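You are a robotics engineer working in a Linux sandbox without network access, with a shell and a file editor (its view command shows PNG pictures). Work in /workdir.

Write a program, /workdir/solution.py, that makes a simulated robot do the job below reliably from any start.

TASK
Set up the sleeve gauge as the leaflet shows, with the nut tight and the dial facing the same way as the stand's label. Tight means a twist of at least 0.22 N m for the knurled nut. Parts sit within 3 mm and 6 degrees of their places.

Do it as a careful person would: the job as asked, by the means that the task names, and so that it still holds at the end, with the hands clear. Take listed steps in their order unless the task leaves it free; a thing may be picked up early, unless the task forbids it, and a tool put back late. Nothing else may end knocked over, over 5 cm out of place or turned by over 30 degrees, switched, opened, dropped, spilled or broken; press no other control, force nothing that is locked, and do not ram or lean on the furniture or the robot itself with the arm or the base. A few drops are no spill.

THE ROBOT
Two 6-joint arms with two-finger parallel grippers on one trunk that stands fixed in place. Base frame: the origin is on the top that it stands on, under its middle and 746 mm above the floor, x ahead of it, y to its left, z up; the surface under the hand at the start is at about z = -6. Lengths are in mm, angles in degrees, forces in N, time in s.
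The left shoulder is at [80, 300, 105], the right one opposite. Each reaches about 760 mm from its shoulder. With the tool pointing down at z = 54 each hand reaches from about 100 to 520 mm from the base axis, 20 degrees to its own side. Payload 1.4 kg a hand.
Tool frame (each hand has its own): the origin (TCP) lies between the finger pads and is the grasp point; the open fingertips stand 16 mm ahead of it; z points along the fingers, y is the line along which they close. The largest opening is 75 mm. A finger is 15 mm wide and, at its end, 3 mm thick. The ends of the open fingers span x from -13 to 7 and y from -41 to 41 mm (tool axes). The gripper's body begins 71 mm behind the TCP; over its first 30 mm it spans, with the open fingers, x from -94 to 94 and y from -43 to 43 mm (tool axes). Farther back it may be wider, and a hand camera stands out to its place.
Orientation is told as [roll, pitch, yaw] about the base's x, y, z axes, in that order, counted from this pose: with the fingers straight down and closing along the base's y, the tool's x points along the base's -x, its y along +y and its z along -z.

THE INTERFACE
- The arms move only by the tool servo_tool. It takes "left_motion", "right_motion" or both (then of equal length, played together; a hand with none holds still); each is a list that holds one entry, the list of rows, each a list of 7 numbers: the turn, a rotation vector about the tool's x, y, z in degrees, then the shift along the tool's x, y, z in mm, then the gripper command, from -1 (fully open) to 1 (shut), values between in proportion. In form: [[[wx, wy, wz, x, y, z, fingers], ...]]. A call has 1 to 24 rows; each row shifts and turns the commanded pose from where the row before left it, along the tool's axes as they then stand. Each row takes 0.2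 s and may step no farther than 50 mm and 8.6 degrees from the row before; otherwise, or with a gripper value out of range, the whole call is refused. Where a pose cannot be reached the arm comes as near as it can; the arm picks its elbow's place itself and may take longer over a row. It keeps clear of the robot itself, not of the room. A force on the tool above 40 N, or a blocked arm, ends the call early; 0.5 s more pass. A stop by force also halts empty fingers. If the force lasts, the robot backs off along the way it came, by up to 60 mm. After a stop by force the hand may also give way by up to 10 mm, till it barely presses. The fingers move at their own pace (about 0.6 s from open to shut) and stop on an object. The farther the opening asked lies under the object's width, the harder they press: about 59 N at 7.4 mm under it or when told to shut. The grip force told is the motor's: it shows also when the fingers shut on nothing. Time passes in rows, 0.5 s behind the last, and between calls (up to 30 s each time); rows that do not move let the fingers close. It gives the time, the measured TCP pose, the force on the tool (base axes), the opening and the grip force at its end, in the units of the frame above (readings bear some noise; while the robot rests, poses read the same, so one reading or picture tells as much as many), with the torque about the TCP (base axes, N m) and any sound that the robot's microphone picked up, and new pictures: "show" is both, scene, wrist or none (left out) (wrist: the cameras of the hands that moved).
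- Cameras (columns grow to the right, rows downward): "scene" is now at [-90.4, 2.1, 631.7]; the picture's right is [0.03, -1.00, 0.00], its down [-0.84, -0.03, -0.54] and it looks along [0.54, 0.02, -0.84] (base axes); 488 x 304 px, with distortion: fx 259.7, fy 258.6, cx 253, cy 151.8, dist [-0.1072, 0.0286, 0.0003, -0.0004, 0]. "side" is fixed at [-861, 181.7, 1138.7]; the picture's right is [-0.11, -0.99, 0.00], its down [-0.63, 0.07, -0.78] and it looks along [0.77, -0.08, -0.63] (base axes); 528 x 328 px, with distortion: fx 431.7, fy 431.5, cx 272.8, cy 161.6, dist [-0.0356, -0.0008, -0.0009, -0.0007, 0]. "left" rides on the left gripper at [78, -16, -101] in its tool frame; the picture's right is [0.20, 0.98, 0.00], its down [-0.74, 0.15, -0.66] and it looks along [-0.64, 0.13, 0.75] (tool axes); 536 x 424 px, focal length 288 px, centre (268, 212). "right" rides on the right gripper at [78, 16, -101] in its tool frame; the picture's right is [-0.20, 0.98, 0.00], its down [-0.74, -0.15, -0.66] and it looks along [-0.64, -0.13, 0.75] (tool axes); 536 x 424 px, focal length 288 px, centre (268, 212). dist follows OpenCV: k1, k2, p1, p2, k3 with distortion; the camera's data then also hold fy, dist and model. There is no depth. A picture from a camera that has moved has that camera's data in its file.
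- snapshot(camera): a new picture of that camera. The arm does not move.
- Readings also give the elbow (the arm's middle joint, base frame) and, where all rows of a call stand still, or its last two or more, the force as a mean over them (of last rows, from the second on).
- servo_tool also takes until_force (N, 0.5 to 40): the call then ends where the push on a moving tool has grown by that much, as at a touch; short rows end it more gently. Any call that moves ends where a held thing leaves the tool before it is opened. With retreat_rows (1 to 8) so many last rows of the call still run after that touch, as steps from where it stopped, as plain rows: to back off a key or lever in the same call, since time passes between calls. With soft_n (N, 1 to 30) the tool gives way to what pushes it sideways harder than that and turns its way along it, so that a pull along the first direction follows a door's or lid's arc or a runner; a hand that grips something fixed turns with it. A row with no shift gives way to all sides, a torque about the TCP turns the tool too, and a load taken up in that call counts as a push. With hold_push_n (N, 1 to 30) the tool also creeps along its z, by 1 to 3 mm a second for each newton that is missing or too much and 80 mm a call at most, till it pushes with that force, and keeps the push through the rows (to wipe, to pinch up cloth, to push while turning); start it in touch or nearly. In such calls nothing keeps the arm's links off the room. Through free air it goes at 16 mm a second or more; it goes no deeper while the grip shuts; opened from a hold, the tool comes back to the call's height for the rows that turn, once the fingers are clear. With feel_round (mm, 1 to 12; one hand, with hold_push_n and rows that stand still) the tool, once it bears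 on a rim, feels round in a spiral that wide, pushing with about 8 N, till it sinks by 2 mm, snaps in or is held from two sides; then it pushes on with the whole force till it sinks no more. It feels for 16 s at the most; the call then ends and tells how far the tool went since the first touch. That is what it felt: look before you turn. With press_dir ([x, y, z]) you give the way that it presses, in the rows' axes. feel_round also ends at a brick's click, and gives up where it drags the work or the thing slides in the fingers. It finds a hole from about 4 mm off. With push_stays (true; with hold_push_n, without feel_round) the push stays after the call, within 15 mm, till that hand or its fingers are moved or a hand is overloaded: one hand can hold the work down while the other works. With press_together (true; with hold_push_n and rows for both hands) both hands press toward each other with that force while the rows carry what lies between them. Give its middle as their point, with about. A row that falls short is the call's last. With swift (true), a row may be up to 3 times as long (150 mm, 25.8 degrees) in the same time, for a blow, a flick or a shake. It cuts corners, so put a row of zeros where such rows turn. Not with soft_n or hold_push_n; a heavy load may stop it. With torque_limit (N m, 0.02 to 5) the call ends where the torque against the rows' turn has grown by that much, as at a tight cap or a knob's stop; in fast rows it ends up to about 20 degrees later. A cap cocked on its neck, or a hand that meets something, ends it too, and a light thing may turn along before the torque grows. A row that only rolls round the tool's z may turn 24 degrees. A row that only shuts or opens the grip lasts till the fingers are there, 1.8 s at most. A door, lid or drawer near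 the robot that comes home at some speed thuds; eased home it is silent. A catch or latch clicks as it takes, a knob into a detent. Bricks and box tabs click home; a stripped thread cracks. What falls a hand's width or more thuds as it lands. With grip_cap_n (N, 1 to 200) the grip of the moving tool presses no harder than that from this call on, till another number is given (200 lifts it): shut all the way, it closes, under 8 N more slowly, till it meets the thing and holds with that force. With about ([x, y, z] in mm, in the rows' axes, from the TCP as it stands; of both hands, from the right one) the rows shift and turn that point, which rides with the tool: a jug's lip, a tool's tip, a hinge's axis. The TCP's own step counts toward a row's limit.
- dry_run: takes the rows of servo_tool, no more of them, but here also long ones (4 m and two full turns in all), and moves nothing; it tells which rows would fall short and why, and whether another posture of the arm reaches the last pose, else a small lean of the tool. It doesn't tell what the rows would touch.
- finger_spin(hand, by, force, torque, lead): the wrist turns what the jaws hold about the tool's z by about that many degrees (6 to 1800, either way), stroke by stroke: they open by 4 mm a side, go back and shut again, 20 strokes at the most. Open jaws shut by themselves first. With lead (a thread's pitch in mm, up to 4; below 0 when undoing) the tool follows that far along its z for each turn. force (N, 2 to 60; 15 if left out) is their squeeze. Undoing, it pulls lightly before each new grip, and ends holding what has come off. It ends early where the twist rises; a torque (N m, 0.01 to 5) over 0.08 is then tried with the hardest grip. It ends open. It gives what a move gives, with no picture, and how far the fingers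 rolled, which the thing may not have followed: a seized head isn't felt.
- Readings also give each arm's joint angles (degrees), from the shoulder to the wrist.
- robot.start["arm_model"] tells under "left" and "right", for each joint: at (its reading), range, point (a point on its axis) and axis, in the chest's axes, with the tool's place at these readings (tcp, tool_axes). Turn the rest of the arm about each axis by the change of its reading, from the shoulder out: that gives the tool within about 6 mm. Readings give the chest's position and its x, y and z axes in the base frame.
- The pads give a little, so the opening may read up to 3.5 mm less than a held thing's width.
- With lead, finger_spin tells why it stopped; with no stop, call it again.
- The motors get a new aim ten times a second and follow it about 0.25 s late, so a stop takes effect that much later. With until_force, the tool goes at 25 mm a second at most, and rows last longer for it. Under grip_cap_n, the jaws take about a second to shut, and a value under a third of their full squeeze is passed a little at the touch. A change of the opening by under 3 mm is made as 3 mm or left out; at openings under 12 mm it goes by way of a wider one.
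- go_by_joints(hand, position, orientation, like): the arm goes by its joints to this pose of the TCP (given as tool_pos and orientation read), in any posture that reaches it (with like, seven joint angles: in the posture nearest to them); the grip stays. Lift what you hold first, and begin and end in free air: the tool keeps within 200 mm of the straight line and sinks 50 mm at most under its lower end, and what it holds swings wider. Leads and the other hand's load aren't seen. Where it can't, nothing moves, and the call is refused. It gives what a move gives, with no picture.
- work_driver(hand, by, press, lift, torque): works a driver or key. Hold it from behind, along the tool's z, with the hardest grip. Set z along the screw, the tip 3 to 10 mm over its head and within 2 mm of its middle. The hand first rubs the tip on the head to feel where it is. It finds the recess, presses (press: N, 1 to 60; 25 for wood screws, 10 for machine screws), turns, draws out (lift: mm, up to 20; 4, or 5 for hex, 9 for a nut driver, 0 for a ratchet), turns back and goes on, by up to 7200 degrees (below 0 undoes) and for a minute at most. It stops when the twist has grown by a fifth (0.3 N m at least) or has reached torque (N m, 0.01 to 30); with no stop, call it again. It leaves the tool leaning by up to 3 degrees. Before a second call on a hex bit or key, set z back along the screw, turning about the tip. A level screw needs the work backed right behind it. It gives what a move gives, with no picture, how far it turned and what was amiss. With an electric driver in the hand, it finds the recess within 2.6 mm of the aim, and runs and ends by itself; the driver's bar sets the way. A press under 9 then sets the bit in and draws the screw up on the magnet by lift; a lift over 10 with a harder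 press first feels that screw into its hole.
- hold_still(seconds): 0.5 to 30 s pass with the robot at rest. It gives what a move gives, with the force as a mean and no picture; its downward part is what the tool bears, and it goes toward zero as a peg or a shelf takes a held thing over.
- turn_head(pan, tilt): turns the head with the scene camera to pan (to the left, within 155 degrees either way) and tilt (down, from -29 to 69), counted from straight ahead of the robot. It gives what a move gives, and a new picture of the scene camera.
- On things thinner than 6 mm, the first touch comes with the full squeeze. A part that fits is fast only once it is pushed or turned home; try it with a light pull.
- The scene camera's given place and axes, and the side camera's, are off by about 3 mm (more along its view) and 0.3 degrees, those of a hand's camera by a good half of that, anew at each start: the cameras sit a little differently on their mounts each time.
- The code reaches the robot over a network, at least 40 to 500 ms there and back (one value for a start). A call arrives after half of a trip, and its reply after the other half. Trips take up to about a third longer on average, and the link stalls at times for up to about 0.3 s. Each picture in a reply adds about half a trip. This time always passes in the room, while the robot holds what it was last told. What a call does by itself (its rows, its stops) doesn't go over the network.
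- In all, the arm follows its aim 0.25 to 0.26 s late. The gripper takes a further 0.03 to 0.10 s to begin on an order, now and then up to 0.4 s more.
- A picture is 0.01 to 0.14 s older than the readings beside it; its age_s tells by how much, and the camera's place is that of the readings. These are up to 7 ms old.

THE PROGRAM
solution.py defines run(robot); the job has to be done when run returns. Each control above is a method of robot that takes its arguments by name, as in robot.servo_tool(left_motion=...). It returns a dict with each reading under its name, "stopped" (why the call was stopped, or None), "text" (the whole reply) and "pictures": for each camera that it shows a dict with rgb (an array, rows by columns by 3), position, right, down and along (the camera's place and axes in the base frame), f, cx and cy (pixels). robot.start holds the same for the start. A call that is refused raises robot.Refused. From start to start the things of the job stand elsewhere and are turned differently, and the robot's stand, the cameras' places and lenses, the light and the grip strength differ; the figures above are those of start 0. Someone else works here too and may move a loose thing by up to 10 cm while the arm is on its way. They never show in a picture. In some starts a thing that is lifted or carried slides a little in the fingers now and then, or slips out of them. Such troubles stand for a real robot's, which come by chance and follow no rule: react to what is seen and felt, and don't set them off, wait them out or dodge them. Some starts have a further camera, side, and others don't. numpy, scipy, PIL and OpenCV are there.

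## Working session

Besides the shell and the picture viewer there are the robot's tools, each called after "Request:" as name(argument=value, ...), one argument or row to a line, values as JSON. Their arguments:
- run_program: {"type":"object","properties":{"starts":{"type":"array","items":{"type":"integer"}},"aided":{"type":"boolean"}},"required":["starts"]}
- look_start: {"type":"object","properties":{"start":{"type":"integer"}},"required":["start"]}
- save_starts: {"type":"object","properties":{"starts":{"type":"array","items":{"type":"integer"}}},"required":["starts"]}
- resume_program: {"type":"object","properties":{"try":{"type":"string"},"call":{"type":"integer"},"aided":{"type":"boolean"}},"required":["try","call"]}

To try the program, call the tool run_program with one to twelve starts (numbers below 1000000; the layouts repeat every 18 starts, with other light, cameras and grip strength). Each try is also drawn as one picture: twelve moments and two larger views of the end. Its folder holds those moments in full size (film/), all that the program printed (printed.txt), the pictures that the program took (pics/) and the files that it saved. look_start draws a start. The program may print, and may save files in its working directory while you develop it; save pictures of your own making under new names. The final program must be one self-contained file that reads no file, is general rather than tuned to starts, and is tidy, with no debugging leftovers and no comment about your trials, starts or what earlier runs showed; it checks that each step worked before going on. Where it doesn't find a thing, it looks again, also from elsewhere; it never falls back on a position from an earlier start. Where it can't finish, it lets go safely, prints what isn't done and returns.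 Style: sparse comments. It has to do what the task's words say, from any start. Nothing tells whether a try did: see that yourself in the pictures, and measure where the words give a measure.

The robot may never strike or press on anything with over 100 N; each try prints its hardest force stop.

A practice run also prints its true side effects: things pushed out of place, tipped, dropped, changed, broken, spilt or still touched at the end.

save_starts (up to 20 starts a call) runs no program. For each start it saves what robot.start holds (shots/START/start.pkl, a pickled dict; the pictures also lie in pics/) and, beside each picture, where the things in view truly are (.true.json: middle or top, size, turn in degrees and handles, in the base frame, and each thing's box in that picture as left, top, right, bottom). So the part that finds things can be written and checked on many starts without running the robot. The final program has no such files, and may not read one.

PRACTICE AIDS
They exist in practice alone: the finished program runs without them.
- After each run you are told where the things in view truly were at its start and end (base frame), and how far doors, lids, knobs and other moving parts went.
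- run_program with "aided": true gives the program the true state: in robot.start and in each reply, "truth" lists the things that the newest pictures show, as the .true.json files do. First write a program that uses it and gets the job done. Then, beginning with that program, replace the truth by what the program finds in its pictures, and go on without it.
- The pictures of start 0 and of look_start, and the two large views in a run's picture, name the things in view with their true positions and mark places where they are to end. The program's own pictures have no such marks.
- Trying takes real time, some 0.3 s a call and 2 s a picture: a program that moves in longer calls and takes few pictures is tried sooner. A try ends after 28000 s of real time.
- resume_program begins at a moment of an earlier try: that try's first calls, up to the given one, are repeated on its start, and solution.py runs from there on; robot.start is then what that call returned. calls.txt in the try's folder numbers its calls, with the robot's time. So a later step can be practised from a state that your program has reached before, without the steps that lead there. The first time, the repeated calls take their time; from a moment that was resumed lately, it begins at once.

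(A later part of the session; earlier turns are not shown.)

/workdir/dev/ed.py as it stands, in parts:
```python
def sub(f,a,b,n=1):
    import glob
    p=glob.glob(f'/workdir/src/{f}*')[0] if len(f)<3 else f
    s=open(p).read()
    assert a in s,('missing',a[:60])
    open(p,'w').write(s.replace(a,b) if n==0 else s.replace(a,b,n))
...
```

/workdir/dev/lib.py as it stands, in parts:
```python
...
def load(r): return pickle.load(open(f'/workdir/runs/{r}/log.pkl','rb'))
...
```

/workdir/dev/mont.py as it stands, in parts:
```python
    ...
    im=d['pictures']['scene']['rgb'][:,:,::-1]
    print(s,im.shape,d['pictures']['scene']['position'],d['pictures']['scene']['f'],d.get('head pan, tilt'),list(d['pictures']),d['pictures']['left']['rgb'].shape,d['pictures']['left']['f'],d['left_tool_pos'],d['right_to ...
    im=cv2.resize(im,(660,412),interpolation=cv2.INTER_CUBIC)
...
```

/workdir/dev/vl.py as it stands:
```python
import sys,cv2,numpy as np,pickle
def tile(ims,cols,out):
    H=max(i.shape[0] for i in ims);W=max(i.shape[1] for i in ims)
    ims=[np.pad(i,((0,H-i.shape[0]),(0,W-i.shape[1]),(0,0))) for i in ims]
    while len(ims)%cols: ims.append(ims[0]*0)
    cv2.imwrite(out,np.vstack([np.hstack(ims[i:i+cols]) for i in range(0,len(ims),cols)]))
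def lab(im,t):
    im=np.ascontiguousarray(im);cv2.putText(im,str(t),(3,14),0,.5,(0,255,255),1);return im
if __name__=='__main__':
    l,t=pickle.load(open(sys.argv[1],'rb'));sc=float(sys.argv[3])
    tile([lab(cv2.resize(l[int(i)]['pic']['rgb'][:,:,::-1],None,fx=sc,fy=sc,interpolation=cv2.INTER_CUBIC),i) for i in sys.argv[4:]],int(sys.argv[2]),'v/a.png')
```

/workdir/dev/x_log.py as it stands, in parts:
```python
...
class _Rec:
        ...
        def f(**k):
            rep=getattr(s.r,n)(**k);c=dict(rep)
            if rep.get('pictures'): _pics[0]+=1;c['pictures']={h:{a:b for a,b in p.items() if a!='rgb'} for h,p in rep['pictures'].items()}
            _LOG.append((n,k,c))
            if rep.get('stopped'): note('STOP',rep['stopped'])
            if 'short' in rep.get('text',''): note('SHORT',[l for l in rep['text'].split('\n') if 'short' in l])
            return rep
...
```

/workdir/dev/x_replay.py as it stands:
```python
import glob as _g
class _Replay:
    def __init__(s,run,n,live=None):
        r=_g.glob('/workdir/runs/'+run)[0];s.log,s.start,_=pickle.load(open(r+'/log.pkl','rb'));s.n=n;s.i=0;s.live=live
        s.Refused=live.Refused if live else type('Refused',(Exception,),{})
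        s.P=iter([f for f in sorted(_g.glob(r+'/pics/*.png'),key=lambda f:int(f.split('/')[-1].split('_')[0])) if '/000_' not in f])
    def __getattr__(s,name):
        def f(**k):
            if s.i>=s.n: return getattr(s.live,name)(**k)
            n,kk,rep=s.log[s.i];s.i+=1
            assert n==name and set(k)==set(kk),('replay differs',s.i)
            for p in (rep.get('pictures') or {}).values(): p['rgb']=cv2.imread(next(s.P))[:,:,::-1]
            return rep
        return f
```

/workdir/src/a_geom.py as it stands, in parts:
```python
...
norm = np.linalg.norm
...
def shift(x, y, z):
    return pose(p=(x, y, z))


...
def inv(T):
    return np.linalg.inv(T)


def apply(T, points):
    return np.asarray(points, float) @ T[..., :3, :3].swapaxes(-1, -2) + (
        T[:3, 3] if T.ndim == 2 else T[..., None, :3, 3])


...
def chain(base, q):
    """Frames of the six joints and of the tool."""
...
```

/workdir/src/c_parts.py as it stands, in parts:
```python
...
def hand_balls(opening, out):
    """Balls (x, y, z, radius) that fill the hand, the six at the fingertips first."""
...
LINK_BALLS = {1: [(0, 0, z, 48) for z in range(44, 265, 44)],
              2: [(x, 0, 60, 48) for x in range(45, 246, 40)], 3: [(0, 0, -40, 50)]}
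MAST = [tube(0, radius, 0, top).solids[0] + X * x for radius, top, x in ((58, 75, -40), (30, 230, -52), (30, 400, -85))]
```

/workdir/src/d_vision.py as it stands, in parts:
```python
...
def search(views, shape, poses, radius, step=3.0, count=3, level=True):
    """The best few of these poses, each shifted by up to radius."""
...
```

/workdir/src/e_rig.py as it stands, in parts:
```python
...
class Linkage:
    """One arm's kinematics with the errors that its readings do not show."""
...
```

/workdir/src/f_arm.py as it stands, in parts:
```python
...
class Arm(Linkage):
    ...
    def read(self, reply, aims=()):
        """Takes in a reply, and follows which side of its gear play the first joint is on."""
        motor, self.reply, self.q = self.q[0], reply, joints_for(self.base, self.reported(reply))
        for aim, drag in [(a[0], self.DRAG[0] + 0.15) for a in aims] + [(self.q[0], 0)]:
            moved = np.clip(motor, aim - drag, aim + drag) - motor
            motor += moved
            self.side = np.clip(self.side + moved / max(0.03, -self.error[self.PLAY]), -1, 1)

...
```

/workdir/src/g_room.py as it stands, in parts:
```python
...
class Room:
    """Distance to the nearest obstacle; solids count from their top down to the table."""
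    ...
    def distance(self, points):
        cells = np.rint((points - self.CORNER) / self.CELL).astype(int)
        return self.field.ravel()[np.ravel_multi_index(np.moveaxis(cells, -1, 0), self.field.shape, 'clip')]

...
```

```bash
cd /workdir && cat src/b_shape.py src/d_vision.py; cat dev/b dev/x_log.py
```

```text
# ------------------------------------------------------------ part models

class Shape:
    """Sampled edges and the convex solids that can hide them. An edge holds its point, its tangent,
    the normals of the faces to its right and left, its weights as a crease and as an outline, and
    the two faces' tones (-1 black, 1 white, 0 unknown)."""

    def __init__(self, edges, solids):
        self.edges, self.solids = np.array(edges, float).reshape(-1, 16), solids
        self.corners = np.vstack(solids) if solids else np.zeros((0, 3))

    def planes(self):
        return [np.unique(ConvexHull(s).equations.round(5), axis=0) for s in self.solids]

    def __add__(self, other):
        return Shape(np.vstack([self.edges, other.edges]), self.solids + other.solids)

    def moved(self, T):
        e = self.edges.copy()
        e[:, :12] = (e[:, :12].reshape(-1, 3) @ T[:3, :3].T).reshape(-1, 12)
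        e[:, :3] += T[:3, 3]
        return Shape(e, [apply(T, s) for s in self.solids])

    def stressed(self):
        return Shape(self.edges * np.r_[np.ones(12), 2, 2, 1, 1], self.solids)

    def hides(self, points, eye, grow=-0.3):
        hidden = np.zeros(len(points), bool)
        for planes in self.planes:
            outside = points @ planes[:, :3].T + planes[:, 3] - grow
            rate = (eye - points) @ planes[:, :3].T
            at = -outside / np.where(abs(rate) < 1e-9, 1e-9, rate)
            enter = np.where(rate < 0, at, 0).max(1, initial=0)
            leave = np.where(rate >= 0, at, 1).min(1, initial=1)
            hidden |= enter < leave
        return hidden

    def visible(self, eye):
        """Points, tangents, weights and expected contrasts of the edges seen from eye."""
        e = self.edges
        ray = eye - e[:, :3]
        a, b = (ray * e[:, 6:9]).sum(1) > 0, (ray * e[:, 9:12]).sum(1) > 0
        weight = np.where(a ^ b, e[:, 13], e[:, 12] * (a & b))
        keep = np.flatnonzero(weight > 0)
        keep = keep[~self.hides(e[keep, :3], eye)]
        return e[keep, :3], e[keep, 3:6], weight[keep], (a * e[:, 14] - b * e[:, 15])[keep]


def edge(p, q, right, left, crease=0.6, tone=0):
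    p, q = np.asarray(p, float), np.asarray(q, float)
    n = max(1, round(norm(q - p) / 1.5))
    rest = np.r_[unit(q - p), right, left, crease, 1, tone, tone]
    return list(np.c_[p + np.outer((np.arange(n) + 0.5) / n, q - p), np.tile(rest, (n, 1))])


def circle(radius, count, z=0.0):
    a = np.arange(count) * 2 * np.pi / count
    return np.c_[radius * np.cos(a), radius * np.sin(a), np.full(count, z)]


def lathe(*profile, tones=0):
    """A turned part from its (radius, height) profile: up the outside, then down the bore."""
    P = np.array(profile, float)
    step = np.roll(P, -1, 0) - P
    normals, tones = unit(np.c_[step[:, 1], -step[:, 0]]), np.broadcast_to(tones, len(P))
    edges, solids = [], []
    for k in np.flatnonzero(P[:, 0]):
        (r, z), (dr, dz), before, n = P[k], step[k], normals[k - 1], normals[k]
        for u in circle(1, max(12, round(r * 4.2))):
            edges.append(np.r_[u * r + Z * z, -u[1], u[0], 0, u * before[0] + Z * before[1],
                               u * n[0] + Z * n[1], 0.6, 1, tones[k - 1], tones[k]])
        if dz > 0:
            solids.append(np.vstack([circle(r, 20, z), circle(r + dr, 20, z + dz)]))
        if dz > 1.4:
            ring = circle(1, 96)
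            for i in range(0, 96, 2):
                edges += edge(ring[i] * r + Z * z, ring[i] * (r + dr) + Z * (z + dz),
                              ring[i + 1] * n[0] + Z * n[1], ring[i - 1] * n[0] + Z * n[1], 0, tones[k])
    return Shape(edges, solids)


def tube(bore, radius, z0, z1, tones=0):
    return lathe((bore, z0), (radius, z0), (radius, z1), (bore, z1), tones=tones)


def hole(x, radius, z0, z1):
    edges = tube(radius, radius + 1, z0, z1).edges
    return Shape(edges[norm(edges[:, :2], axis=1) < radius + 0.5], []).moved(shift(x, 0, 0))


def prism(outline, z0, z1, pieces=None):
    """An anticlockwise outline drawn up from z0 to z1; pieces lists its convex parts."""
    P = np.c_[np.array(outline, float)[:, :2], np.zeros(len(outline))]
    Q = np.roll(P, -1, 0)
    normals = unit(np.cross(Q - P, Z))
    edges = []
    for p, q, n, before in zip(P, Q, normals, np.roll(normals, 1, 0)):
        edges += edge(p + Z * z0, q + Z * z0, -Z, n) + edge(p + Z * z1, q + Z * z1, n, Z)
        edges += edge(p + Z * z0, p + Z * z1, n, before, 0.6 * (n @ before < 0.85))
    pieces = pieces or [list(range(len(P)))]
    return Shape(edges, [np.vstack([P[i] + Z * z0, P[i] + Z * z1]) for i in pieces])


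def box(x, y, length, width, z0, z1):
    return prism(np.array([[-1, -1], [1, -1], [1, 1], [-1, 1]]) * [length / 2, width / 2] + [x, y], z0, z1)


# ------------------------------------------------------------------ vision

def camera_pose(picture):
    axes = np.array([picture['right'], picture['down'], picture['along']], float).T
    u, _, vt = np.linalg.svd(axes)
    return pose(u @ vt, picture['position'])


def sample(image, uv):
    uv = np.asarray(uv, np.float32)
    grid = uv.reshape(-1, uv.shape[-2], 2)
    out = cv2.remap(image, grid, None, cv2.INTER_LINEAR, borderMode=cv2.BORDER_REPLICATE)
    return out.reshape(uv.shape[:-1] + image.shape[2:])


class View:
    """One picture, with its camera's pose and the pixels that the robot does not hide."""

    def __init__(self, picture):
        self.rgb = np.asarray(picture['rgb'], np.float32)
        self.T = camera_pose(picture)
        self.f = np.array([picture['f'], picture.get('fy', picture['f'])], float)
        self.centre = np.array([picture['cx'], picture['cy']], float) - 0.5
        self.dist = np.array(picture.get('dist', np.zeros(5)), float)
        r, g, b = np.moveaxis(16 * np.sqrt(self.rgb + 8), 2, 0)
        channels = [((r + 2 * g + b) / 4, 0.6), (1.3 * (r - g), 0.9), (1.3 * ((r + g) / 2 - b), 0.9)]
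        tone = np.dstack([cv2.GaussianBlur(c, (0, 0), blur) for c, blur in channels])
        self.du = cv2.Scharr(tone, -1, 1, 0, scale=1 / 32)
        self.dv = cv2.Scharr(tone, -1, 0, 1, scale=1 / 32)
        self.grain = float(np.median(np.sqrt((self.du ** 2 + self.dv ** 2).sum(2))))
        self.clear = np.zeros(self.rgb.shape[:2], np.uint8)
        self.clear[3:-3, 3:-3] = 1

    def response(self):
        """For eight directions, how strong an edge runs near each pixel, less the clutter round it."""
        uu, vv, uv = (cv2.GaussianBlur((a * b).sum(2), (0, 0), 0.7) for a, b in
                      ((self.du, self.du), (self.dv, self.dv), (self.du, self.dv)))
        maps = []
        for a in np.radians(every(45)):
            bias = (uu - vv) * float(np.cos(a)) + 2 * uv * float(np.sin(a))
            power = (np.sqrt(abs(uu + vv + bias) / 2) - 1.5 * np.sqrt(abs(uu + vv - bias) / 2) - 0.5).clip(0)
            maps.append(cv2.blur(cv2.dilate(power / (power + 2.5) * self.clear, np.ones((3, 3))), (3, 3)))
        clutter = cv2.blur(np.mean(maps, 0), (21, 21))
        return (100 * (maps - clutter) * self.clear).astype(np.int8).reshape(8, -1)

    def pixels(self, local):
        xy = local[..., :2] / np.maximum(local[..., 2:], 5)
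        r2 = np.minimum((xy * xy).sum(-1, keepdims=True), 3)
        return xy * (1 + self.dist[0] * r2 + self.dist[1] * r2 * r2) * self.f + self.centre

    def project(self, points):
        return self.pixels((points - self.T[:3, 3]) @ self.T[:3, :3])

    def ground(self, uv, z):
        """Where the rays through these pixels meet the level z."""
        xy = seen = (np.asarray(uv, float) - self.centre) / self.f
        for _ in range(6 * bool(self.dist.any())):
            r2 = (xy * xy).sum(-1, keepdims=True)
            xy = seen / (1 + self.dist[0] * r2 + self.dist[1] * r2 * r2)
        ray = xy @ self.T[:3, :2].T + self.T[:3, 2]
        return self.T[:3, 3] + ray * (z - self.T[2, 3]) / np.minimum(ray[..., 2:], -0.02)

    def shows(self, uv):
        u, v = np.moveaxis(np.rint(uv).astype(int), -1, 0)
        return self.clear[np.clip(v, 0, len(self.clear) - 1), np.clip(u, 0, self.clear.shape[1] - 1)] > 0

    def cover(self, solids, margin=4):
        """Marks convex solids, given in camera axes, as hiding what is behind them."""
        for solid in solids:
            if (solid[:, 2] > 10).sum() > 2:
                uv = np.clip(self.pixels(solid[solid[:, 2] > 10]), -3000, 3000)
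                hull = cv2.convexHull(np.rint(uv).astype(np.int32))
                cv2.fillConvexPoly(self.clear, hull, 0)
                cv2.polylines(self.clear, [hull], True, 0, 2 * margin)

    def trace(self, shape, T, others=(), spacing=2.5, masked=True):
        """The model's visible edges: points, pixels, normals in the picture, weights, contrasts."""
        eye = self.T[:3, 3]
        points, tangents, weight, contrast = shape.visible(apply(inv(T), eye))
        world = apply(T, points)
        uv = self.project(world)
        along = self.project(apply(T, points + 0.5 * tangents)) - uv
        normals = unit(np.c_[-along[:, 1], along[:, 0]])
        keep = self.shows(uv) if masked else np.ones(len(uv), bool)
        for other, at in others:
            keep[keep] = ~other.hides(apply(inv(at), world[keep]), apply(inv(at), eye), 0.7)
        keep = np.flatnonzero(keep)
        keep = keep[np.argsort(-weight[keep], kind='stable')]
        keep = keep[np.unique(np.floor(uv[keep] / spacing) @ [1, 4096], return_index=True)[1]]
        return points[keep], uv[keep], normals[keep], weight[keep], contrast[keep]

    def edges_near(self, uv, normals, contrast, reach):
        """Offsets and strengths (0 to 1) of the picture's edges along each normal."""
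        s = np.arange(-reach - 0.7, reach + 1, 0.7)
        line = uv[:, None] + normals[:, None] * s[:, None]
        side = np.c_[-normals[:, 1], normals[:, 0]][:, None]
        du, dv = (sum(sample(d, line + k * side) for k in (-1.2, 0, 1.2)) / 3 for d in (self.du, self.dv))
        nu, nv = normals.T[:, :, None, None]
        rise = du * nu + dv * nv
        across = norm(rise, axis=2) * (rise[..., 0] * contrast[:, None] >= 0)
        askew = norm(dv * nu - du * nv, axis=2)
        a, b, c = across[:, :-2], across[:, 1:-1], across[:, 2:]
        offset = s[1:-1] + 0.35 * (a - c) / np.minimum(a - 2 * b + c, -1e-6)
        power = np.maximum(b - 1.2 * askew[:, 1:-1] - 0.5 * self.grain, 0)
        strength = power / (power + 2.5 + self.grain) * ((b >= a) & (b > c) & self.shows(line[:, 1:-1]))
        strength *= (b / (ndimage.maximum_filter1d(b, 9, axis=1) + 1e-6)) ** 2
        best = np.argsort(-strength, 1)[:, :4]
        return np.take_along_axis(offset, best, 1).clip(-99, 99), np.take_along_axis(strength, best, 1)


def outline_match(views, shape, T, offsets):
    """How well the model's edges lie on the pictures' edges, for each shift of the pose T."""
    found, shown, whole = 0, 0, 1
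    for view in views:
        _, uv, normals, weight, _ = view.trace(shape, T, spacing=5, masked=False)
        moves = view.project(T[:3, 3] + offsets) - view.project(T[:3, 3])
        u, v = np.moveaxis(np.rint(uv + moves[:, None]).astype(int), 2, 0)
        pixel = np.ravel_multi_index((v, u), view.clear.shape, 'clip')
        found = found + view.response[np.rint(heading(normals) / 22.5).astype(int) % 8, pixel] @ weight / 100
        shown, whole = shown + view.clear.ravel()[pixel] @ weight, max(whole, weight.sum())
    return found / np.maximum(shown, 0.6 * whole)


def search(views, shape, poses, radius, step=3.0, count=3, level=True):
    """The best few of these poses, each shifted by up to radius."""
    line = np.arange(-(radius // step), radius // step + 1) * step
    offsets = np.array(list(itertools.product(line, line, [0] if level else line)))
    scores = np.array([outline_match(views, shape, T, offsets) for T in poses])
    found = []
    for i in np.argsort(-scores.max(1)):
        T = pose(p=offsets[scores[i].argmax()]) @ poses[i]
        if len(found) < count and all(norm(gap(T, other)) > 16 for _, other in found):
            found.append((scores[i].max(), T))
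    return found


class Fit:
    """A model pulled onto the edges in some views, from a first guess with the given spread."""

    def __init__(self, views, shape, guess, spread, others=(), reach=8):
        spread = np.asarray(spread, float)
        prior = np.diag(spread ** -2.0) if spread.ndim == 1 else np.linalg.inv(spread)
        self.T, self.size = guess, norm(shape.edges[:, :3], axis=1).max()
        self.score, self.count, self.information = 0.0, 0, np.zeros((6, 6))
        width = reach / 2
        while True:
            traces = [(view, *view.trace(shape, self.T, others)) for view in views]
            traces = [(*t, *t[0].edges_near(t[2], t[3], t[5], 2 * width + 1.5)) for t in traces if len(t[1]) > 3]
            if not traces:
                return
            for _ in range(4):
                pull = self.weigh(traces, width)
                step = np.linalg.solve(self.information + prior, pull - prior @ gap(guess, self.T))
                self.T = nudge(self.T, step)
            if width <= 0.8:
                break
            width = max(0.8, width * 0.55)
        self.weigh(traces, 1.0)

    def doubt(self, view):
        """Covariance of the pose; a model that is a hair off in size is far off in range."""
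        ray = np.r_[0, 0, 0, (self.T - view.T)[:3, 3] * 0.4 / self.size]
        return 2 * inv(self.information + np.eye(6) * 1e-4) + np.outer(ray, ray)

    def blend(self, view, expected, covariance):
        """The likeliest pose, given an expected one."""
        return nudge(expected, covariance @ np.linalg.solve(covariance + self.doubt(view), gap(expected, self.T)))

    def weigh(self, traces, width):
        self.information, pull, found, total, self.count = np.zeros((6, 6)), np.zeros(6), 0.0, 0.0, 0
        for view, points, uv, normals, weight, _, offsets, strengths in traces:
            world = apply(self.T, points)
            now = view.project(world)
            slope = np.stack([((view.project(world + 0.1 * a) - now) * normals).sum(1) * 10 for a in (X, Y, Z)], 1)
            jacobian = np.c_[np.radians(np.cross(world - self.T[:3, 3], slope)), slope]
            miss = offsets - ((now - uv) * normals).sum(1, keepdims=True)
            match = strengths * np.exp(-0.5 * (miss / width) ** 2)
            share = weight[:, None] * match / (match.sum(1, keepdims=True) + 0.25)
            self.information += jacobian.T @ (jacobian * share.sum(1, keepdims=True))
            pull += jacobian.T @ (share * miss).sum(1)
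            found, total = found + weight @ match.max(1), total + weight.sum()
            self.count += len(points)
        self.score = found / total
        return pull
cat /workdir/src/*.py /workdir/dev/x_log.py ${1:+/workdir/dev/$1.py} > /workdir/solution.py
import pickle,time,traceback
np.set_printoptions(precision=1,suppress=True,linewidth=200)
_N=open('notes.txt','w');_LOG=[];_FITS={};_pics=[0]
def note(*a): print(f'[{len(_LOG)}/{_pics[0]}]',*a,file=_N,flush=True)
class _Rec:
    def __init__(s,r): s.r=r;s.start=r.start;s.Refused=r.Refused
    def __getattr__(s,n):
        def f(**k):
            rep=getattr(s.r,n)(**k);c=dict(rep)
            if rep.get('pictures'): _pics[0]+=1;c['pictures']={h:{a:b for a,b in p.items() if a!='rgb'} for h,p in rep['pictures'].items()}
            _LOG.append((n,k,c))
            if rep.get('stopped'): note('STOP',rep['stopped'])
            if 'short' in rep.get('text',''): note('SHORT',[l for l in rep['text'].split('\n') if 'short' in l])
            return rep
        return f
_fi=Fit.__init__
def _init(s,views,shape,guess,spread,others=(),*a,**k):
    _fi(s,views,shape,guess,spread,others,*a,**k)
    for v in views:
        if hasattr(v,'n'):
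            d=_FITS.setdefault(v.n,{})
            if s.score>d.get(id(shape),(0,))[0]: d[id(shape)]=(s.score,v.trace(shape,s.T,others)[1].astype(np.float32))
Fit.__init__=_init
_hv=HandView.__init__
def _hinit(s,arm): _hv(s,arm);s.n=_pics[0]
HandView.__init__=_hinit
_main=globals().get('run')
def run(robot):
    t=time.process_time()
    try: (globals().get('trial') or _main)(_Rec(robot))
    except Exception: note(traceback.format_exc());print(traceback.format_exc()[-300:])
    note('cpu',round(time.process_time()-t))
    pickle.dump((_LOG,robot.start,_FITS),open('log.pkl','wb'))
def fine(*a): note('~',*a)
```

```bash
cd /workdir && cat dev/x_probe.py dev/lib.py dev/rp.py dev/ed.py; cat > dev/g1.py <<'E'
import pickle,re,collections,numpy as np
C=collections.Counter()
for s in (0,3):
    D=pickle.load(open(f'runs/019_start{s}/probe.pkl','rb'))
    print(len(D), D[0][2].keys())
    for path,op,rep in D:
        t=rep['text']
        m=re.search(r'\(row (\d+): ([^;]*);',t)
        C[(s,re.sub(r'\d+','N',m.group(2)) if m else t[:40])]+=1
    print([d[2]['text'] for d in D if 'short' in d[2]['text']][:2])
for k,v in C.most_common(): print(v,k)
E
python dev/g1.py
```

```text
def trial(robot):
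    s=Job(robot)
    for arm in s.arms: arm.follow([np.r_[arm.q[0], PARK[1:]], PARK])
    s.fixed=Room(s.feet.solids);arm=s.arms[0];room=s.room(arm);rng=np.random.default_rng(int(robot.start['left_tool_pos'][0]*10))
    n=40000
    az,tilt,roll=rng.uniform((0,0,0),(360,55,360),(n,3)).T
    T=spin(Z,az)@spin(Y,tilt)@spin(Z,roll)@pose(DOWN);T[:,:3,3]=rng.uniform((-40,-380,15),(330,450,130),(n,3))
    q=arm.joints(T);q=q[arm.room(q)>3]
    c,r=arm.balls(q,75);d=(room.distance(c)-r).min(1);q=q[d<30][:700];out=[]
    for k,g in enumerate(q):
        mid=g-np.eye(6)[1]*18 if k%2 else np.r_[g[0]*.6,(g[1:4]+PARK[1:4])/2,g[4:]]
        path=np.vstack([np.linspace(PARK,mid,9),np.linspace(mid,g,15)[1:]]);P=chain(arm.base,path)[-1];op=[75.,75.,30.][k%3]
        rows=[[*map(float,turn_of(D)),*map(float,D[:3,3]),1-op/37.5] for D in inv(P[:-1])@P[1:]]
        rep=robot.r.dry_run(left_motion=[rows]);out.append((path,op,rep))
    pickle.dump(out,open('probe.pkl','wb'))
import sys,pickle,glob,time,os
sys.path[:0]=['/workdir/dev']
for _f in sorted(glob.glob('/workdir/src/*.py')): exec(compile(open(_f).read(),_f,'exec'))
from vl import tile,lab
np.set_printoptions(precision=2,suppress=True,linewidth=170)
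def campose(p): return pose(np.array([p['right'],p['down'],p['along']]).T,p['position'])
def load(r): return pickle.load(open(f'/workdir/runs/{r}/log.pkl','rb'))
def gn(res,p,n=6,c=3):
    p=np.array(p,float)
    for it in range(n):
        r=res(p)
        if it<3: J=np.array([(res(p+1e-3*e)-r)*1e3 for e in np.eye(len(p))]).T
        w=1/np.sqrt(1+(r/c)**2) if it>1 else np.ones(len(r))
        p=p-np.linalg.solve(J.T@(J*w[:,None]),J.T@(w*r))
    r=res(p);return p,(c*c*(np.sqrt(1+(r/c)**2)-1)).sum()
"offline replay helper: job=replay(run,ncalls) runs the run's own solution.py"
import sys,glob,os
def replay(run,n,src=None,patch=''):
    r=glob.glob('/workdir/runs/'+run)[0];G={};os.makedirs('/tmp/rp%d'%os.getpid(),exist_ok=True);os.chdir('/tmp/rp%d'%os.getpid())
    code=open(src or r+'/solution.py').read().split('import glob as _g')[0]
    exec(compile(code+open('/workdir/dev/x_replay.py').read()+patch,'sol','exec'),G)
    class Done(BaseException): pass
    class Live:
        Refused=type('Refused',(Exception,),{})
        def __getattr__(s,k): raise Done
    init=G['Scene'].__init__
    def I(s,robot): G['job']=s;init(s,robot)
    G['Scene'].__init__=I
    R=G['_Replay'](run,n,Live());R.n=min(n,len(R.log));G['R']=R
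    try: G['run'](R)
    except Done: pass
    G['notes']=open('notes.txt').read();os.chdir('/workdir');return G
def sub(f,a,b,n=1):
    import glob
    p=glob.glob(f'/workdir/src/{f}*')[0] if len(f)<3 else f
    s=open(p).read()
    assert a in s,('missing',a[:60])
    open(p,'w').write(s.replace(a,b) if n==0 else s.replace(a,b,n))
def between(f,a,z,b):
    import glob
    p=glob.glob(f'/workdir/src/{f}*')[0] if len(f)<3 else f
    s=open(p).read();i=s.index(a);j=s.index(z,i+1) if z else len(s)
    open(p,'w').write(s[:i]+b+s[j:])
700 dict_keys(['stopped', 'text', 'every row is in reach', 'pictures'])
["left hand would fall short: row 7, 8 (row 7: the arm would meet the robot's body; short by 17.0 mm and 2.0 degrees; no clear posture reaches the last pose from here)", "left hand would fall short: row 20, 21, 22 (row 20: the arm would meet the robot's body; short by 7.0 mm and 2.0 degrees; no clear posture reaches the last pose from here; it does with the tool turned by [2.0, 15.0, -1.0] degrees about the base axes)"]
700 dict_keys(['stopped', 'text', 'every row is in reach', 'pictures'])
["left hand would fall short: row 5, 6, 7, 8, 9, 10, 11, 12, 13, 14, 15, 16, 17, 18, 19, 20, 21, 22 (row 5: the arm would meet the robot's body; short by 7.0 mm and 4.0 degrees; no clear posture reaches the last pose from here)", 'left hand would fall short: row 18, 19, 20, 21, 22 (row 18: the arm would meet the other arm; short by 29.0 mm and 2.0 degrees; no clear posture reaches the last pose from here; it does with the tool turned by [-20.0, 4.0, -22.0] degrees about the base axes)']
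459 (0, 'every row is in reach')
434 (3, 'every row is in reach')
240 (3, "the arm would meet the robot's body")
212 (0, "the arm would meet the robot's body")
29 (0, 'the arm would meet the other arm')
25 (3, 'the arm would meet the other arm')
1 (3, 'joint N at its end (N is at the shoulder)')
```

```bash
cd /workdir && cat > dev/g2.py <<'E'
exec(open('dev/lib.py').read())
import re
rows=[]
for s in (0,3):
    D=pickle.load(open(f'runs/019_start{s}/probe.pkl','rb'));L,st,_=load(f'019_start{s}')
    a=Linkage('left',st);print(st['pictures']['scene']['position'],st.get('head pan, tilt'),a.base[:3,3])
    for i,(path,op,rep) in enumerate(D):
        m=re.search(r'\(row (\d+): ([^;]*); short by ([\d.]+) mm and ([\d.]+)',rep['text'])
        k=int(m.group(1)) if m else 99
        for j in range(1,min(k,23)): rows.append((s,i,0,op,*path[j]))
        if m and 'meet' in m.group(2):
            P=chain(a.base,path[k-1:k+1])[-1];L=norm((P[1]-P[0])[:3,3]);f=1-min(1,float(m.group(3))/L)
            rows.append((s,i,1 if 'body' in m.group(2) else 2,op,*path[k]))
            rows.append((s,i,-1 if 'body' in m.group(2) else -2,op,*(path[k-1]+f*(path[k]-path[k-1]))))
R=np.array(rows);np.save('dev/guard.npy',R)
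def balls(q,op):
    F=chain(a.base,q);G=[(F[-1],hand_balls(op,1))]+[(F[k],np.array(LINK_BALLS[k])) for k in (1,2,3)]
    return np.concatenate([apply(f,b[:,:3]) for f,b in G],-2),np.concatenate([b[:,3] for _,b in G])
import matplotlib;matplotlib.use('Agg');import matplotlib.pyplot as plt
fig,ax=plt.subplots(2,3,figsize=(15,9))
for n,s in enumerate((0,3)):
    for lab_,c in ((-1,'r'),(-2,'b')):
        r=R[(R[:,0]==s)&(R[:,2]==lab_)];F=chain(a.base,r[:,4:]);p=F[-1][:,:3,3]
        ax[n,0].plot(p[:,1],p[:,0],c+'.');ax[n,1].plot(p[:,0],p[:,2],c+'.');ax[n,2].plot(r[:,4],r[:,5],c+'.')
    ax[n,0].set_aspect(1);ax[n,0].set_title('tcp y,x');ax[n,1].set_title('x,z');ax[n,2].set_title('q1,q2')
plt.savefig('v/a.png',dpi=70)
E
python dev/g2.py
```

```text
[-90.4   2.1 631.7] [1.7, 57.3] [ 60.  300.  105.1]
[-393.  -271.8  583.8] None [ 60.1 299.9 105. ]Traceback (most recent call last):
  File "/workdir/dev/g2.py", line 19, in <module>
    import matplotlib;matplotlib.use('Agg');import matplotlib.pyplot as plt
    ^^^^^^^^^^^^^^^^^
ModuleNotFoundError: No module named 'matplotlib'
```

```bash
cd /workdir && sed -i '/^import matplotlib/,$d' dev/g2.py && cat > dev/g3.py <<'E'
exec(open('dev/g2.py').read())
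# free-space carving: for each voxel, min over free poses of (distance to ball surface)
ims=[]
for s in (0,3):
    r=R[(R[:,0]==s)&(R[:,2]==0)]
    c,rad=balls(r[:,4:],30);
    from scipy.spatial import cKDTree
    G=np.mgrid[-160:260:4,-420:420:4].reshape(2,-1).T
    for z in (20,70,120,180,260):
        d=np.full(len(G),999.)
        for k in np.unique(rad):
            d=np.minimum(d,cKDTree(c[:,rad==k].reshape(-1,3)).query(np.c_[G,np.full(len(G),z)],distance_upper_bound=200)[0]-k)
        im=cv2.applyColorMap((d.clip(0,100)*2.55).astype(np.uint8).reshape(105,210)[::-1,::-1].copy(),cv2.COLORMAP_JET)
        im=cv2.resize(im,None,fx=2,fy=2)
        for x,y in ((0,0),(60,300),(60,-300)): cv2.drawMarker(im,(int((420-y)/2),int((260-x)/2)),(255,255,255))
        cv2.putText(im,f's{s} z{z}',(5,15),0,.5,(255,255,255));ims.append(im)
cv2.imwrite('v/a.png',np.hstack([np.vstack(ims[:5]),np.vstack(ims[5:])]))
E
python dev/g3.py
```

```text
[-90.4   2.1 631.7] [1.7, 57.3] [ 60.  300.  105.1]
[-393.  -271.8  583.8] None [ 60.1 299.9 105. ]
```

View /workdir/v/a.png

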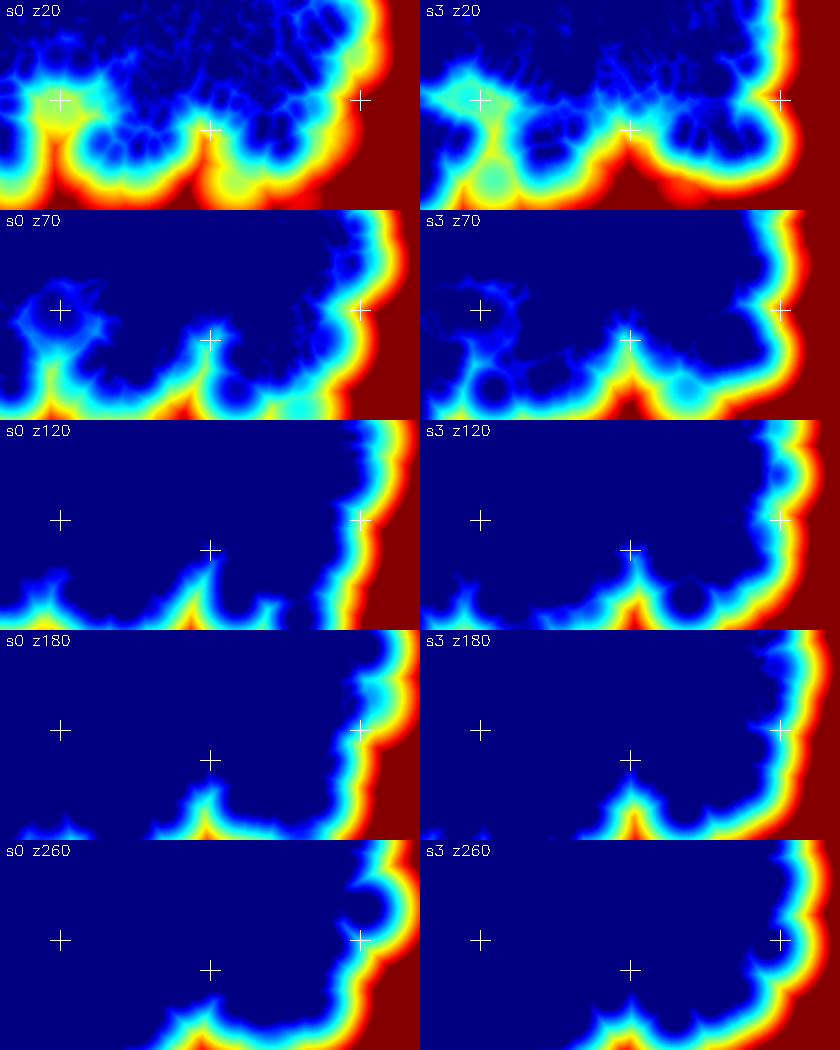

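```bash
cd /workdir && cat > dev/g4.py <<'E'
exec(open('dev/g2.py').read())
mast=Room(MAST);nh=len(hand_balls(0,0))
def seg(c,a,b):
    d=b-a;t=(((c-a)*d).sum(-1)/(d*d).sum(-1)).clip(0,1);return norm(c-a-t[...,None]*d,axis=-1)
def feats(r):
    out=[]
    for x in r:
        c,rad=balls(x[4:],x[3]);F=chain(a.base,x[4:])
        ds=[mast.distance(c)-rad, (seg(c,np.array([60,300,0.]),np.array([60,300,105.]))-rad)[:nh], (seg(c,F[1][:3,3],F[2][:3,3])-rad)[:nh], seg(c,np.array([60,-300,0.]),np.array([60,-300,105.]))-rad,
            (seg(c,apply(F[2],[0,0,60]),F[3][:3,3])-rad)[[*range(nh-5),*range(nh-3,nh)]]]
        out.append([v for d in ds for v in (d.min(),d.argmin())])
    return np.array(out)
np.set_printoptions(precision=0)
for l in (-1,-2):
    r=R[R[:,2]==l][::8 if l==-1 else 3];f=feats(r)
    print('mast, own base, upper arm, other base, forearm | q')
    for x,y in zip(r,f): print(y.astype(int),x[4:].astype(int))
E
python dev/g4.py
```

```text
[-90.4   2.1 631.7] [1.7, 57.3] [ 60.  300.  105.1]
[-393.  -271.8  583.8] None [ 60.1 299.9 105. ]
mast, own base, upper arm, other base, forearm | q
[ 28  48  65  18  50  18 439   3 112  49] [-39 -54  50 -23  -7  44]
[ 28  48  67  15  48  15 400  37 103  49] [-45 -20  48 -14 -30  15]
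[ -2  21 148  28 124  31 335  19 119  49] [-102   -6   23   -8   -6  -69]
[ 28  48  61  15  46  12 442   4 123  49] [-93 -52  43  -8  13  87]
[ 28  48  79  28  62  49 471  21 111  49] [-74 -53  39  -8   1 -37]
[ 14  37 223  49 195  49 251  46 124  49] [-85   2  19 -27 -18 -65]
[ 28  48  61  16  42  16 395  49 121  49] [-53 -35  48 -13   8  93]
[ 28  48  67  28  47  49 521  57 110  49] [ 68 -24  43 -12   8 -28]
[-41  61 374  49 234  48 133   4 117  46] [-109   33  -31  -31   39   20]
[ 28  48  56  49  31  49 527  31 115  49] [-12 -43  44 -23  -9   0]
[ 16  46 270  44 212  48 286   0 116  49] [ -97   -9    6  -16    0 -100]
[ 28  48  55  15  43  15 515  49 121  49] [ 15 -40  52 -14  18  42]
[ 28  48  60  49  29  49 464  57 113  49] [ 82 -36  42 -21  16  -2]
[ -7  49 215  20 188  20 263  31 115  49] [-77  -1  21 -23  -1  90]
[ 28  48 309  49 237  48 181  46 113  45] [-78  18  15 -43 -43 -78]
[ 28  48  67  49  21  49 548  54 117  49] [ 23 -27  43  -7 -23 -35]
[ 28  48  77  49  23  49 467  37 113  49] [-24 -33  40  -9 -13 -21]
[ 28  48  79  46  60  46 481  57 114  49] [ 53 -39  56 -27  -3 104]
[ 28  48  91  48  72  48 359   4  82  49] [-41 -29  72 -62 -52  46]
[ 15   3 134  49 117  49 281  37 111  49] [-73 -16  46 -57 -17  20]
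[ 28  48  70  49  29  49 459  57 113  49] [ 78 -37  42 -16 -23  -8]
[  6  49 304  49 216  48 175  37 124  46] [-88  21 -10 -16  27  48]
[ 16  21 114   3 101  31 301  63 126  45] [-79  10  31  -8 -22 -87]
[ 28  48 131  31 112  31 339  46 126  49] [-72  -1  38 -17 -21 -73]
[ 28  48  84  49  68  49 411  33 120  49] [-67 -56  68 -61  33  26]
[ 28  48  64  44  51  44 463  40  94  49] [ -85  -49   52  -13   31 -114]
[ 28  48  60  28  46  25 501  37 113  49] [-51 -61  40  -9   1 -45]
[ 28  48  59  37  46  37 436  17  87  49] [-105  -55   51  -14   36  -87]
[ 28  48  73  15  54  15 549  54 115  49] [ 53 -17  49 -22  -3  33]
[ 28  48  58  34  30  49 460  64 102  49] [-42 -12  58 -26  38 -18]
[ 28  48  86  31  66  31 396  21 119  49] [-58 -18  45 -22  -7 -54]
[ 28  48  87  15  46  49 403  37 106  49] [-37 -10  43 -13 -30   3]
[ 28  48  66  49  20  49 482  37 114  49] [-28 -55  42  -8 -15 -26]
[ 28  48  94  49  77  49 326  44 106  46] [-110  -10   47  -35   50   44]
[ -7  49 285  49 251  49 182   1 116  49] [-92  -1  13 -61  -1  16]
[ -8  48 200  49 181  49 235  37 108  46] [-99   1  31 -40  48  51]
[  0  45 202  49 160  49 296  14 116  49] [-99 -10  16 -22  -1 -48]
[ 28  48  46  49  34  49 471   4 116  49] [-88 -69  42 -23  18   9]
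[ 14  48 127  49 105  49 292  37 104  49] [-104  -13   36  -44   45   -8]
[ -2  49 234  18 211  48 251   3 122  49] [-79 -13  27 -40  12  82]
[ 28  48  61  25  45  25 479  37 103  49] [-40 -30  40  -5  12 -31]
[ 28  48  80  49  28  49 511  33 110  49] [-13 -42  39 -11  -7  -5]
[  2  37 128  49 100  49 322  21 115  49] [-92 -21  29 -31 -13   0]
[ 28  48  80  40  65  40 458  49 116  49] [ -3 -51  53 -22   0  79]
[ 28  48  81  31  63  31 508  44 114  49] [-20 -20  47 -14   3 -63]
[ 18  37 262  34 199  49 205  21 110  49] [-91   8   7 -23   9 -56]
[ 28  48 166  31 139  38 343  46 104  49] [-102   -8   26   -8   17  -58]
[ 28  48  57  49  37  49 391  21 116  49] [-120  -37   43  -28    4    1]
[ 28  48  82  18  62  18 361  37 112  49] [-81 -29  52 -30  -6  51]
[ 28  48  66  28  46  25 465  37 111  49] [-37 -30  42 -11   4 -34]
[ 28  48  64  49  27  49 412  37 112  49] [-53 -27  49 -16  -8   9]
[ 28  48 376  49 274  48  72   3 101  49] [-69  37   6 -90 -32  33]
[ 28  48  65  15  46  15 425  57 114  49] [102 -45  50 -20  -3  32]
[ 28  48  57  49  20  49 456  57 113  49] [ 73 -39  48 -16  -5   5]
[ 28  48  63  13  45  13 533  55 116  49] [ 30 -34  43  -7   0  77]
[ 28  48  74  49  28  49 457  37 109  49] [-78 -49  43 -11   8 -18]
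[ 28  48 123  49  84  49 291  45 115  49] [-89   0  28 -24   9  -4]
mast, own base, upper arm, other base, forearm | q
[ 28  48 353  49 185  49 123   1 110  41] [-69  40 -36 -25 -49 -11]
[ 28  48 397  49 199  49 219  34 117  49] [-64  48 -52 -22  13  15]
[ 28  48 439  49 220  48 178  37 123  49] [-65  49 -50 -20 -15 -63]
[ 28  48 426  48 258  48  59   3  88  49] [-70  35 -11 -57 -35  87]
[ 28  48 437  48 256  48  65   4 124  49] [ -84   30  -17  -55  -16 -109]
[ 28  48 468  48 255  48 128  37 119  49] [-74  39 -29 -53  -5 -61]
[ 25  61 387  49 265  48  54   4 107  49] [-97  28  -9 -67  21 -34]
[ 28  48 399  49 201  49 199  44 109  49] [-67  47 -45 -18  12 -50]
[ 28  48 461  49 230  48 110   3 117  49] [-92  36 -46 -28  -1 -69]
[ 28  48 395  49 160  49 176  48 100  49] [-69  64 -60 -11  25 -37]
[ 28  48 494  48 246  48 136  49 112  45] [-74  45 -48 -44  44  81]
[ 28  48 388  48 270  48  64   3 108  49] [-74  28   7 -78 -12  73]
[ 28  48 387  48 273  48  91   0 122  49] [-93  12   9 -86  18  47]
[ 28  48 429  49 226  49  65   3 116  49] [-81  48 -53 -34   4   7]
[ 28  48 467  21 230  48  73   0 121  49] [-81  42 -44 -28  10 111]
[ 28  48 385  48 265  48  59  14 111  49] [-92  26   4 -68   8 -67]
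[ 28  48 399  48 274  48  71   0 105  49] [-81  18   6 -87 -19  50]
[ 28  48 376  49 216  49 134   4 112  49] [-73  37 -31 -25 -10  33]
```

```bash
cd /workdir && cat > dev/g5.py <<'E'
exec(open('dev/g2.py').read())
from scipy.optimize import minimize
nh=len(hand_balls(0,0))
def seg(c,a,b):
    d=b-a;t=(((c-a)*d).sum(-1)/(d*d).sum(-1)).clip(0,1);return norm(c-a-t[...,None]*d,axis=-1)
R=R[(R[:,2]==0)|(R[:,2]==1)]
C=np.zeros((len(R),66,3))
for op in (30,75): C[R[:,3]==op],rad=balls(R[R[:,3]==op][:,4:],op)
F=chain(a.base,R[:,4:]);L1=apply(inv(F[1]),C[:,:nh]);L0=C[:,:nh]-[60,300,0]
dm=(norm(C[...,:2]-[-50,0],axis=2)-rad).min(1);do=(seg(L1,0*Z,264*Z)-rad[:nh]).min(1);db=(seg(C,np.array([60,-300,0]),np.array([60,-300,200]))-rad).min(1)
y=R[:,2]==1
grp=np.r_[np.zeros(32),np.ones(6),np.full(9,2),3,4,5,6,6,np.full(6,7),np.full(6,8),9].astype(int)
print(len(grp),len(rad))
def report(d,yy):
    for t in (-4,0,3,6,10,15): print(t,'missed',((d>t)&yy).sum(),'/',yy.sum(),'lost',((d<=t)&~yy).sum(),'/',(~yy).sum())
def fit(f,p0,yy,sd):
    loss=lambda p:(np.logaddexp(0,np.where(yy,1,-1)*f(p)/2)).sum()+(((p-p0)/sd)**2).sum()
    p=minimize(loss,p0,method='BFGS',options=dict(maxiter=50,eps=.05)).x;print(p.round(1));report(f(p),yy);return p
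k=(do<100)&(dm>90)
def own(p):
    r=rad[:nh]+np.r_[0,p[6:]][grp[:nh]]
    return (np.min([seg(L0[k],0*Z,p[0]*Z)-p[1],seg(L1[k],p[2]*Y,p[3]*Y)-p[4],seg(L1[k],0*Z,264*Z)-p[5]],0)-r).min(1)
fit(own,np.r_[70,55,-20,20,50,45,np.zeros(6)],y[k],20)
k=(do>90)&(dm<110)&(db>110)
def mast(p):
    r=rad+np.r_[0,p[8:]][grp]
    return (np.min([seg(C[k],X*p[0],X*p[0]+p[1]*Z)-p[2],seg(C[k],X*p[3],X*p[3]+p[4]*Z)-p[5],seg(C[k],X*p[6],X*p[6]+700*Z)-p[7]],0)-r).min(1)
fit(mast,np.r_[-40,40,65,-52,200,40,-85,40,np.zeros(9)],y[k],20)
E
OMP_NUM_THREADS=1 python dev/g5.py
```

```text
[-90.4   2.1 631.7] [1.7, 57.3] [ 60.  300.  105.1]
[-393.  -271.8  583.8] None [ 60.1 299.9 105. ]Traceback (most recent call last):
  File "/workdir/dev/g5.py", line 8, in <module>
    for op in (30,75): C[R[:,3]==op],rad=balls(R[R[:,3]==op][:,4:],op)
                       ~^^^^^^^^^^^^
ValueError: shape mismatch: value array of shape (8854,65,3) could not be broadcast to indexing result of shape (8854,66,3)
```

View /workdir/start0/pics/000_side.png

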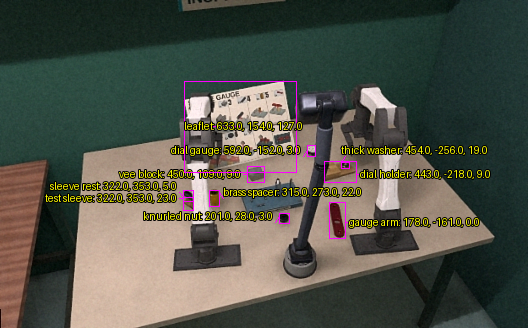

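```bash
cd /workdir && sed -i 's/(len(R),66,3)/(len(R),65,3)/; s/np.ones(6),np.full(9,2),3,4,5,6,6/np.ones(6),np.full(9,2),3,4,5,6,6/' dev/g5.py && python -c "
exec(open('dev/lib.py').read());print(np.c_[np.arange(52),hand_balls(0,1)][[0,2,3,18,19,20,21,22,37,38,46,47,48,49,50,51]])"
```

```text
[[   0.     5.5    1.5   14.5    1.5]
 [   2.   -12.     1.5    8.     1.5]
 [   3.     5.5   -1.5   14.5    1.5]
 [  18.    -4.    13.   -68.    17. ]
 [  19.   -28.    13.   -68.    17. ]
 [  20.   -52.    13.   -68.    17. ]
 [  21.   -80.    13.   -68.    17. ]
 [  22.     4.    -2.5    1.     3.5]
 [  37.   -80.   -13.   -68.    17. ]
 [  38.   -12.   -26.   -82.    26. ]
 [  46.   -76.    26.   -82.    26. ]
 [  47.   -44.     0.  -120.    42. ]
 [  48.   -44.     0.  -166.    50. ]
 [  49.    78.   -16.  -106.    29. ]
 [  50.    50.   -10.  -118.    20. ]
 [  51.    20.     0.  -120.    20. ]]
```

```bash
cd /workdir && python - <<'E'
s=open('dev/g5.py').read()
s=s.replace("grp=np.r_[np.zeros(32),np.ones(6),np.full(9,2),3,4,5,6,6,","grp=np.r_[np.zeros(15),np.ones(7),np.zeros(9),np.ones(7),np.full(9,2),3,4,5,6,6,")
open('dev/g5.py','w').write(s)
E
OMP_NUM_THREADS=1 python dev/g5.py
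```

```text
[-90.4   2.1 631.7] [1.7, 57.3] [ 60.  300.  105.1]
[-393.  -271.8  583.8] None [ 60.1 299.9 105. ]
65 65
[ 70.   53.6 -14.4  18.9  37.8  47.1  -2.8  10.8   0.    0.7 -20.5  -0.2]
-4 missed 148 / 252 lost 19 / 8286
0 missed 96 / 252 lost 62 / 8286
3 missed 75 / 252 lost 177 / 8286
6 missed 54 / 252 lost 284 / 8286
10 missed 32 / 252 lost 473 / 8286
15 missed 18 / 252 lost 835 / 8286
[ -3.3  72.3  42.5 -32.4 217.5  20.2 -92.6  39.9  -4.3   2.7   0.7 -23.9 -15.5  -5.8  -0.  -44.7 -18.3]
-4 missed 65 / 159 lost 11 / 2236
0 missed 47 / 159 lost 39 / 2236
3 missed 36 / 159 lost 83 / 2236
6 missed 25 / 159 lost 134 / 2236
10 missed 16 / 159 lost 195 / 2236
15 missed 10 / 159 lost 304 / 2236
```

```bash
cd /workdir && cat > dev/g6.py <<'E'
exec(open('dev/g5.py').read().split("k=(do<100)")[0])
T1=inv(F[1])@F[-1];T0=shift(-60,-300,0)@F[-1]
k=(do<85)&(dm>90)
B0=np.array([(0,30,5,10),(-20,40,-30,15),(-50,45,-60,20),(-5,20,-82,30),(-80,20,-82,30)],float);B1=np.array([(-44,0,-120,40),(-44,0,-166,40),(78,-16,-106,20),(30,0,-115,20)],float)
A1,A0,op=T1[k],T0[k],R[k,3]
def own(p):
    b=p[8:28].reshape(5,4)+0*op[:,None,None];b[:,:3,1]+=(op[:,None]-75)/2*p[6]
    b=np.concatenate([b,b*[1,-1,1,1],p[28:].reshape(4,4)+0*op[:,None,None]],1)
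    l0,l1=apply(A0,b[...,:3]),apply(A1,b[...,:3])
    own.d=np.array([seg(l0,0*Z,p[0]*Z)-p[1],seg(l1,p[2]*Y,p[3]*Y)-p[4],seg(l1,p[7]*Y,264*Z+p[7]*Y)-p[5],seg(l1,-p[7]*Y,264*Z-p[7]*Y)-p[5]])-b[...,3]
    return own.d.min((0,2))
p=fit(own,np.r_[70,55,-20,20,45,42,.5,10,B0.ravel(),B1.ravel()],y[k],np.r_[[20]*6,1,[20]*37])
d=own(p);yy=y[k];Rk=R[k]
for i in np.argsort(-d*yy)[:14]: print(Rk[i].astype(int),d[i].round(),np.unravel_index(own.d[:,i].argmin(),(4,14)))
E
OMP_NUM_THREADS=1 python dev/g6.py | sed 's/np.int64//g'
```

```text
[-90.4   2.1 631.7] [1.7, 57.3] [ 60.  300.  105.1]
[-393.  -271.8  583.8] None [ 60.1 299.9 105. ]
65 65
[  69.9   48.9   -2.3   -2.3   47.8   34.2    0.     6.7   -0.1   35.7   -7.1   10.2   -6.3   45.   -51.9   18.9  -75.9   39.9  -59.3   24.4  -10.8   37.8  -70.9   28.2
  -74.1   21.4  -75.3   24.5  -43.3   -8.1 -119.4   31.8  -43.5   -3.5 -167.7   36.1   89.2  -20.7 -113.7   13.3   40.7    1.3 -149.4   22.6]
-4 missed 140 / 251 lost 2 / 4729
0 missed 68 / 251 lost 30 / 4729
3 missed 40 / 251 lost 132 / 4729
6 missed 21 / 251 lost 374 / 4729
10 missed 12 / 251 lost 577 / 4729
15 missed 12 / 251 lost 988 / 4729
[  3 365   1  30 -81  12  33 -16  -3 -28] 39.0 ((2), (12))
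[  0 466   1  75  90  -8  48 -29   8 -51] 31.0 ((1), (8))
[  0 192   1  75 -80  -5  41 -14 -23 -69] 26.0 ((1), (6))
[  3 489   1  75 102 -23  57 -36   8 -73] 24.0 ((1), (8))
[  0 424   1  75  69 -23  60 -37  26 -59] 20.0 ((1), (8))
[  3 138   1  75 -37  -9  44 -13 -30   3] 18.0 ((1), (1))
[  0 670   1  75  75 -30  47 -18  -8 -93] 18.0 ((1), (6))
[  3 511   1  75 -81 -27  52 -30  -6  51] 17.0 ((1), (3))
[  3 106   1  75 -60 -18  46 -22  -7 -54] 17.0 ((1), (6))
[  0 168   1  75  58  -4  51 -37 -43 -50] 17.0 ((1), (12))
[   0  156    1   75 -118  -26   48  -19   20   94] 16.0 ((1), (1))
[  0 481   1  75 -41 -28  72 -62 -52  46] 15.0 ((1), (13))
[   3  490    1   75 -121  -37   44  -28    4    1] 9.0 ((3), (12))
[  3 116   1  30 -52 -19  44 -30  -1  -4] 9.0 ((3), (12))
```

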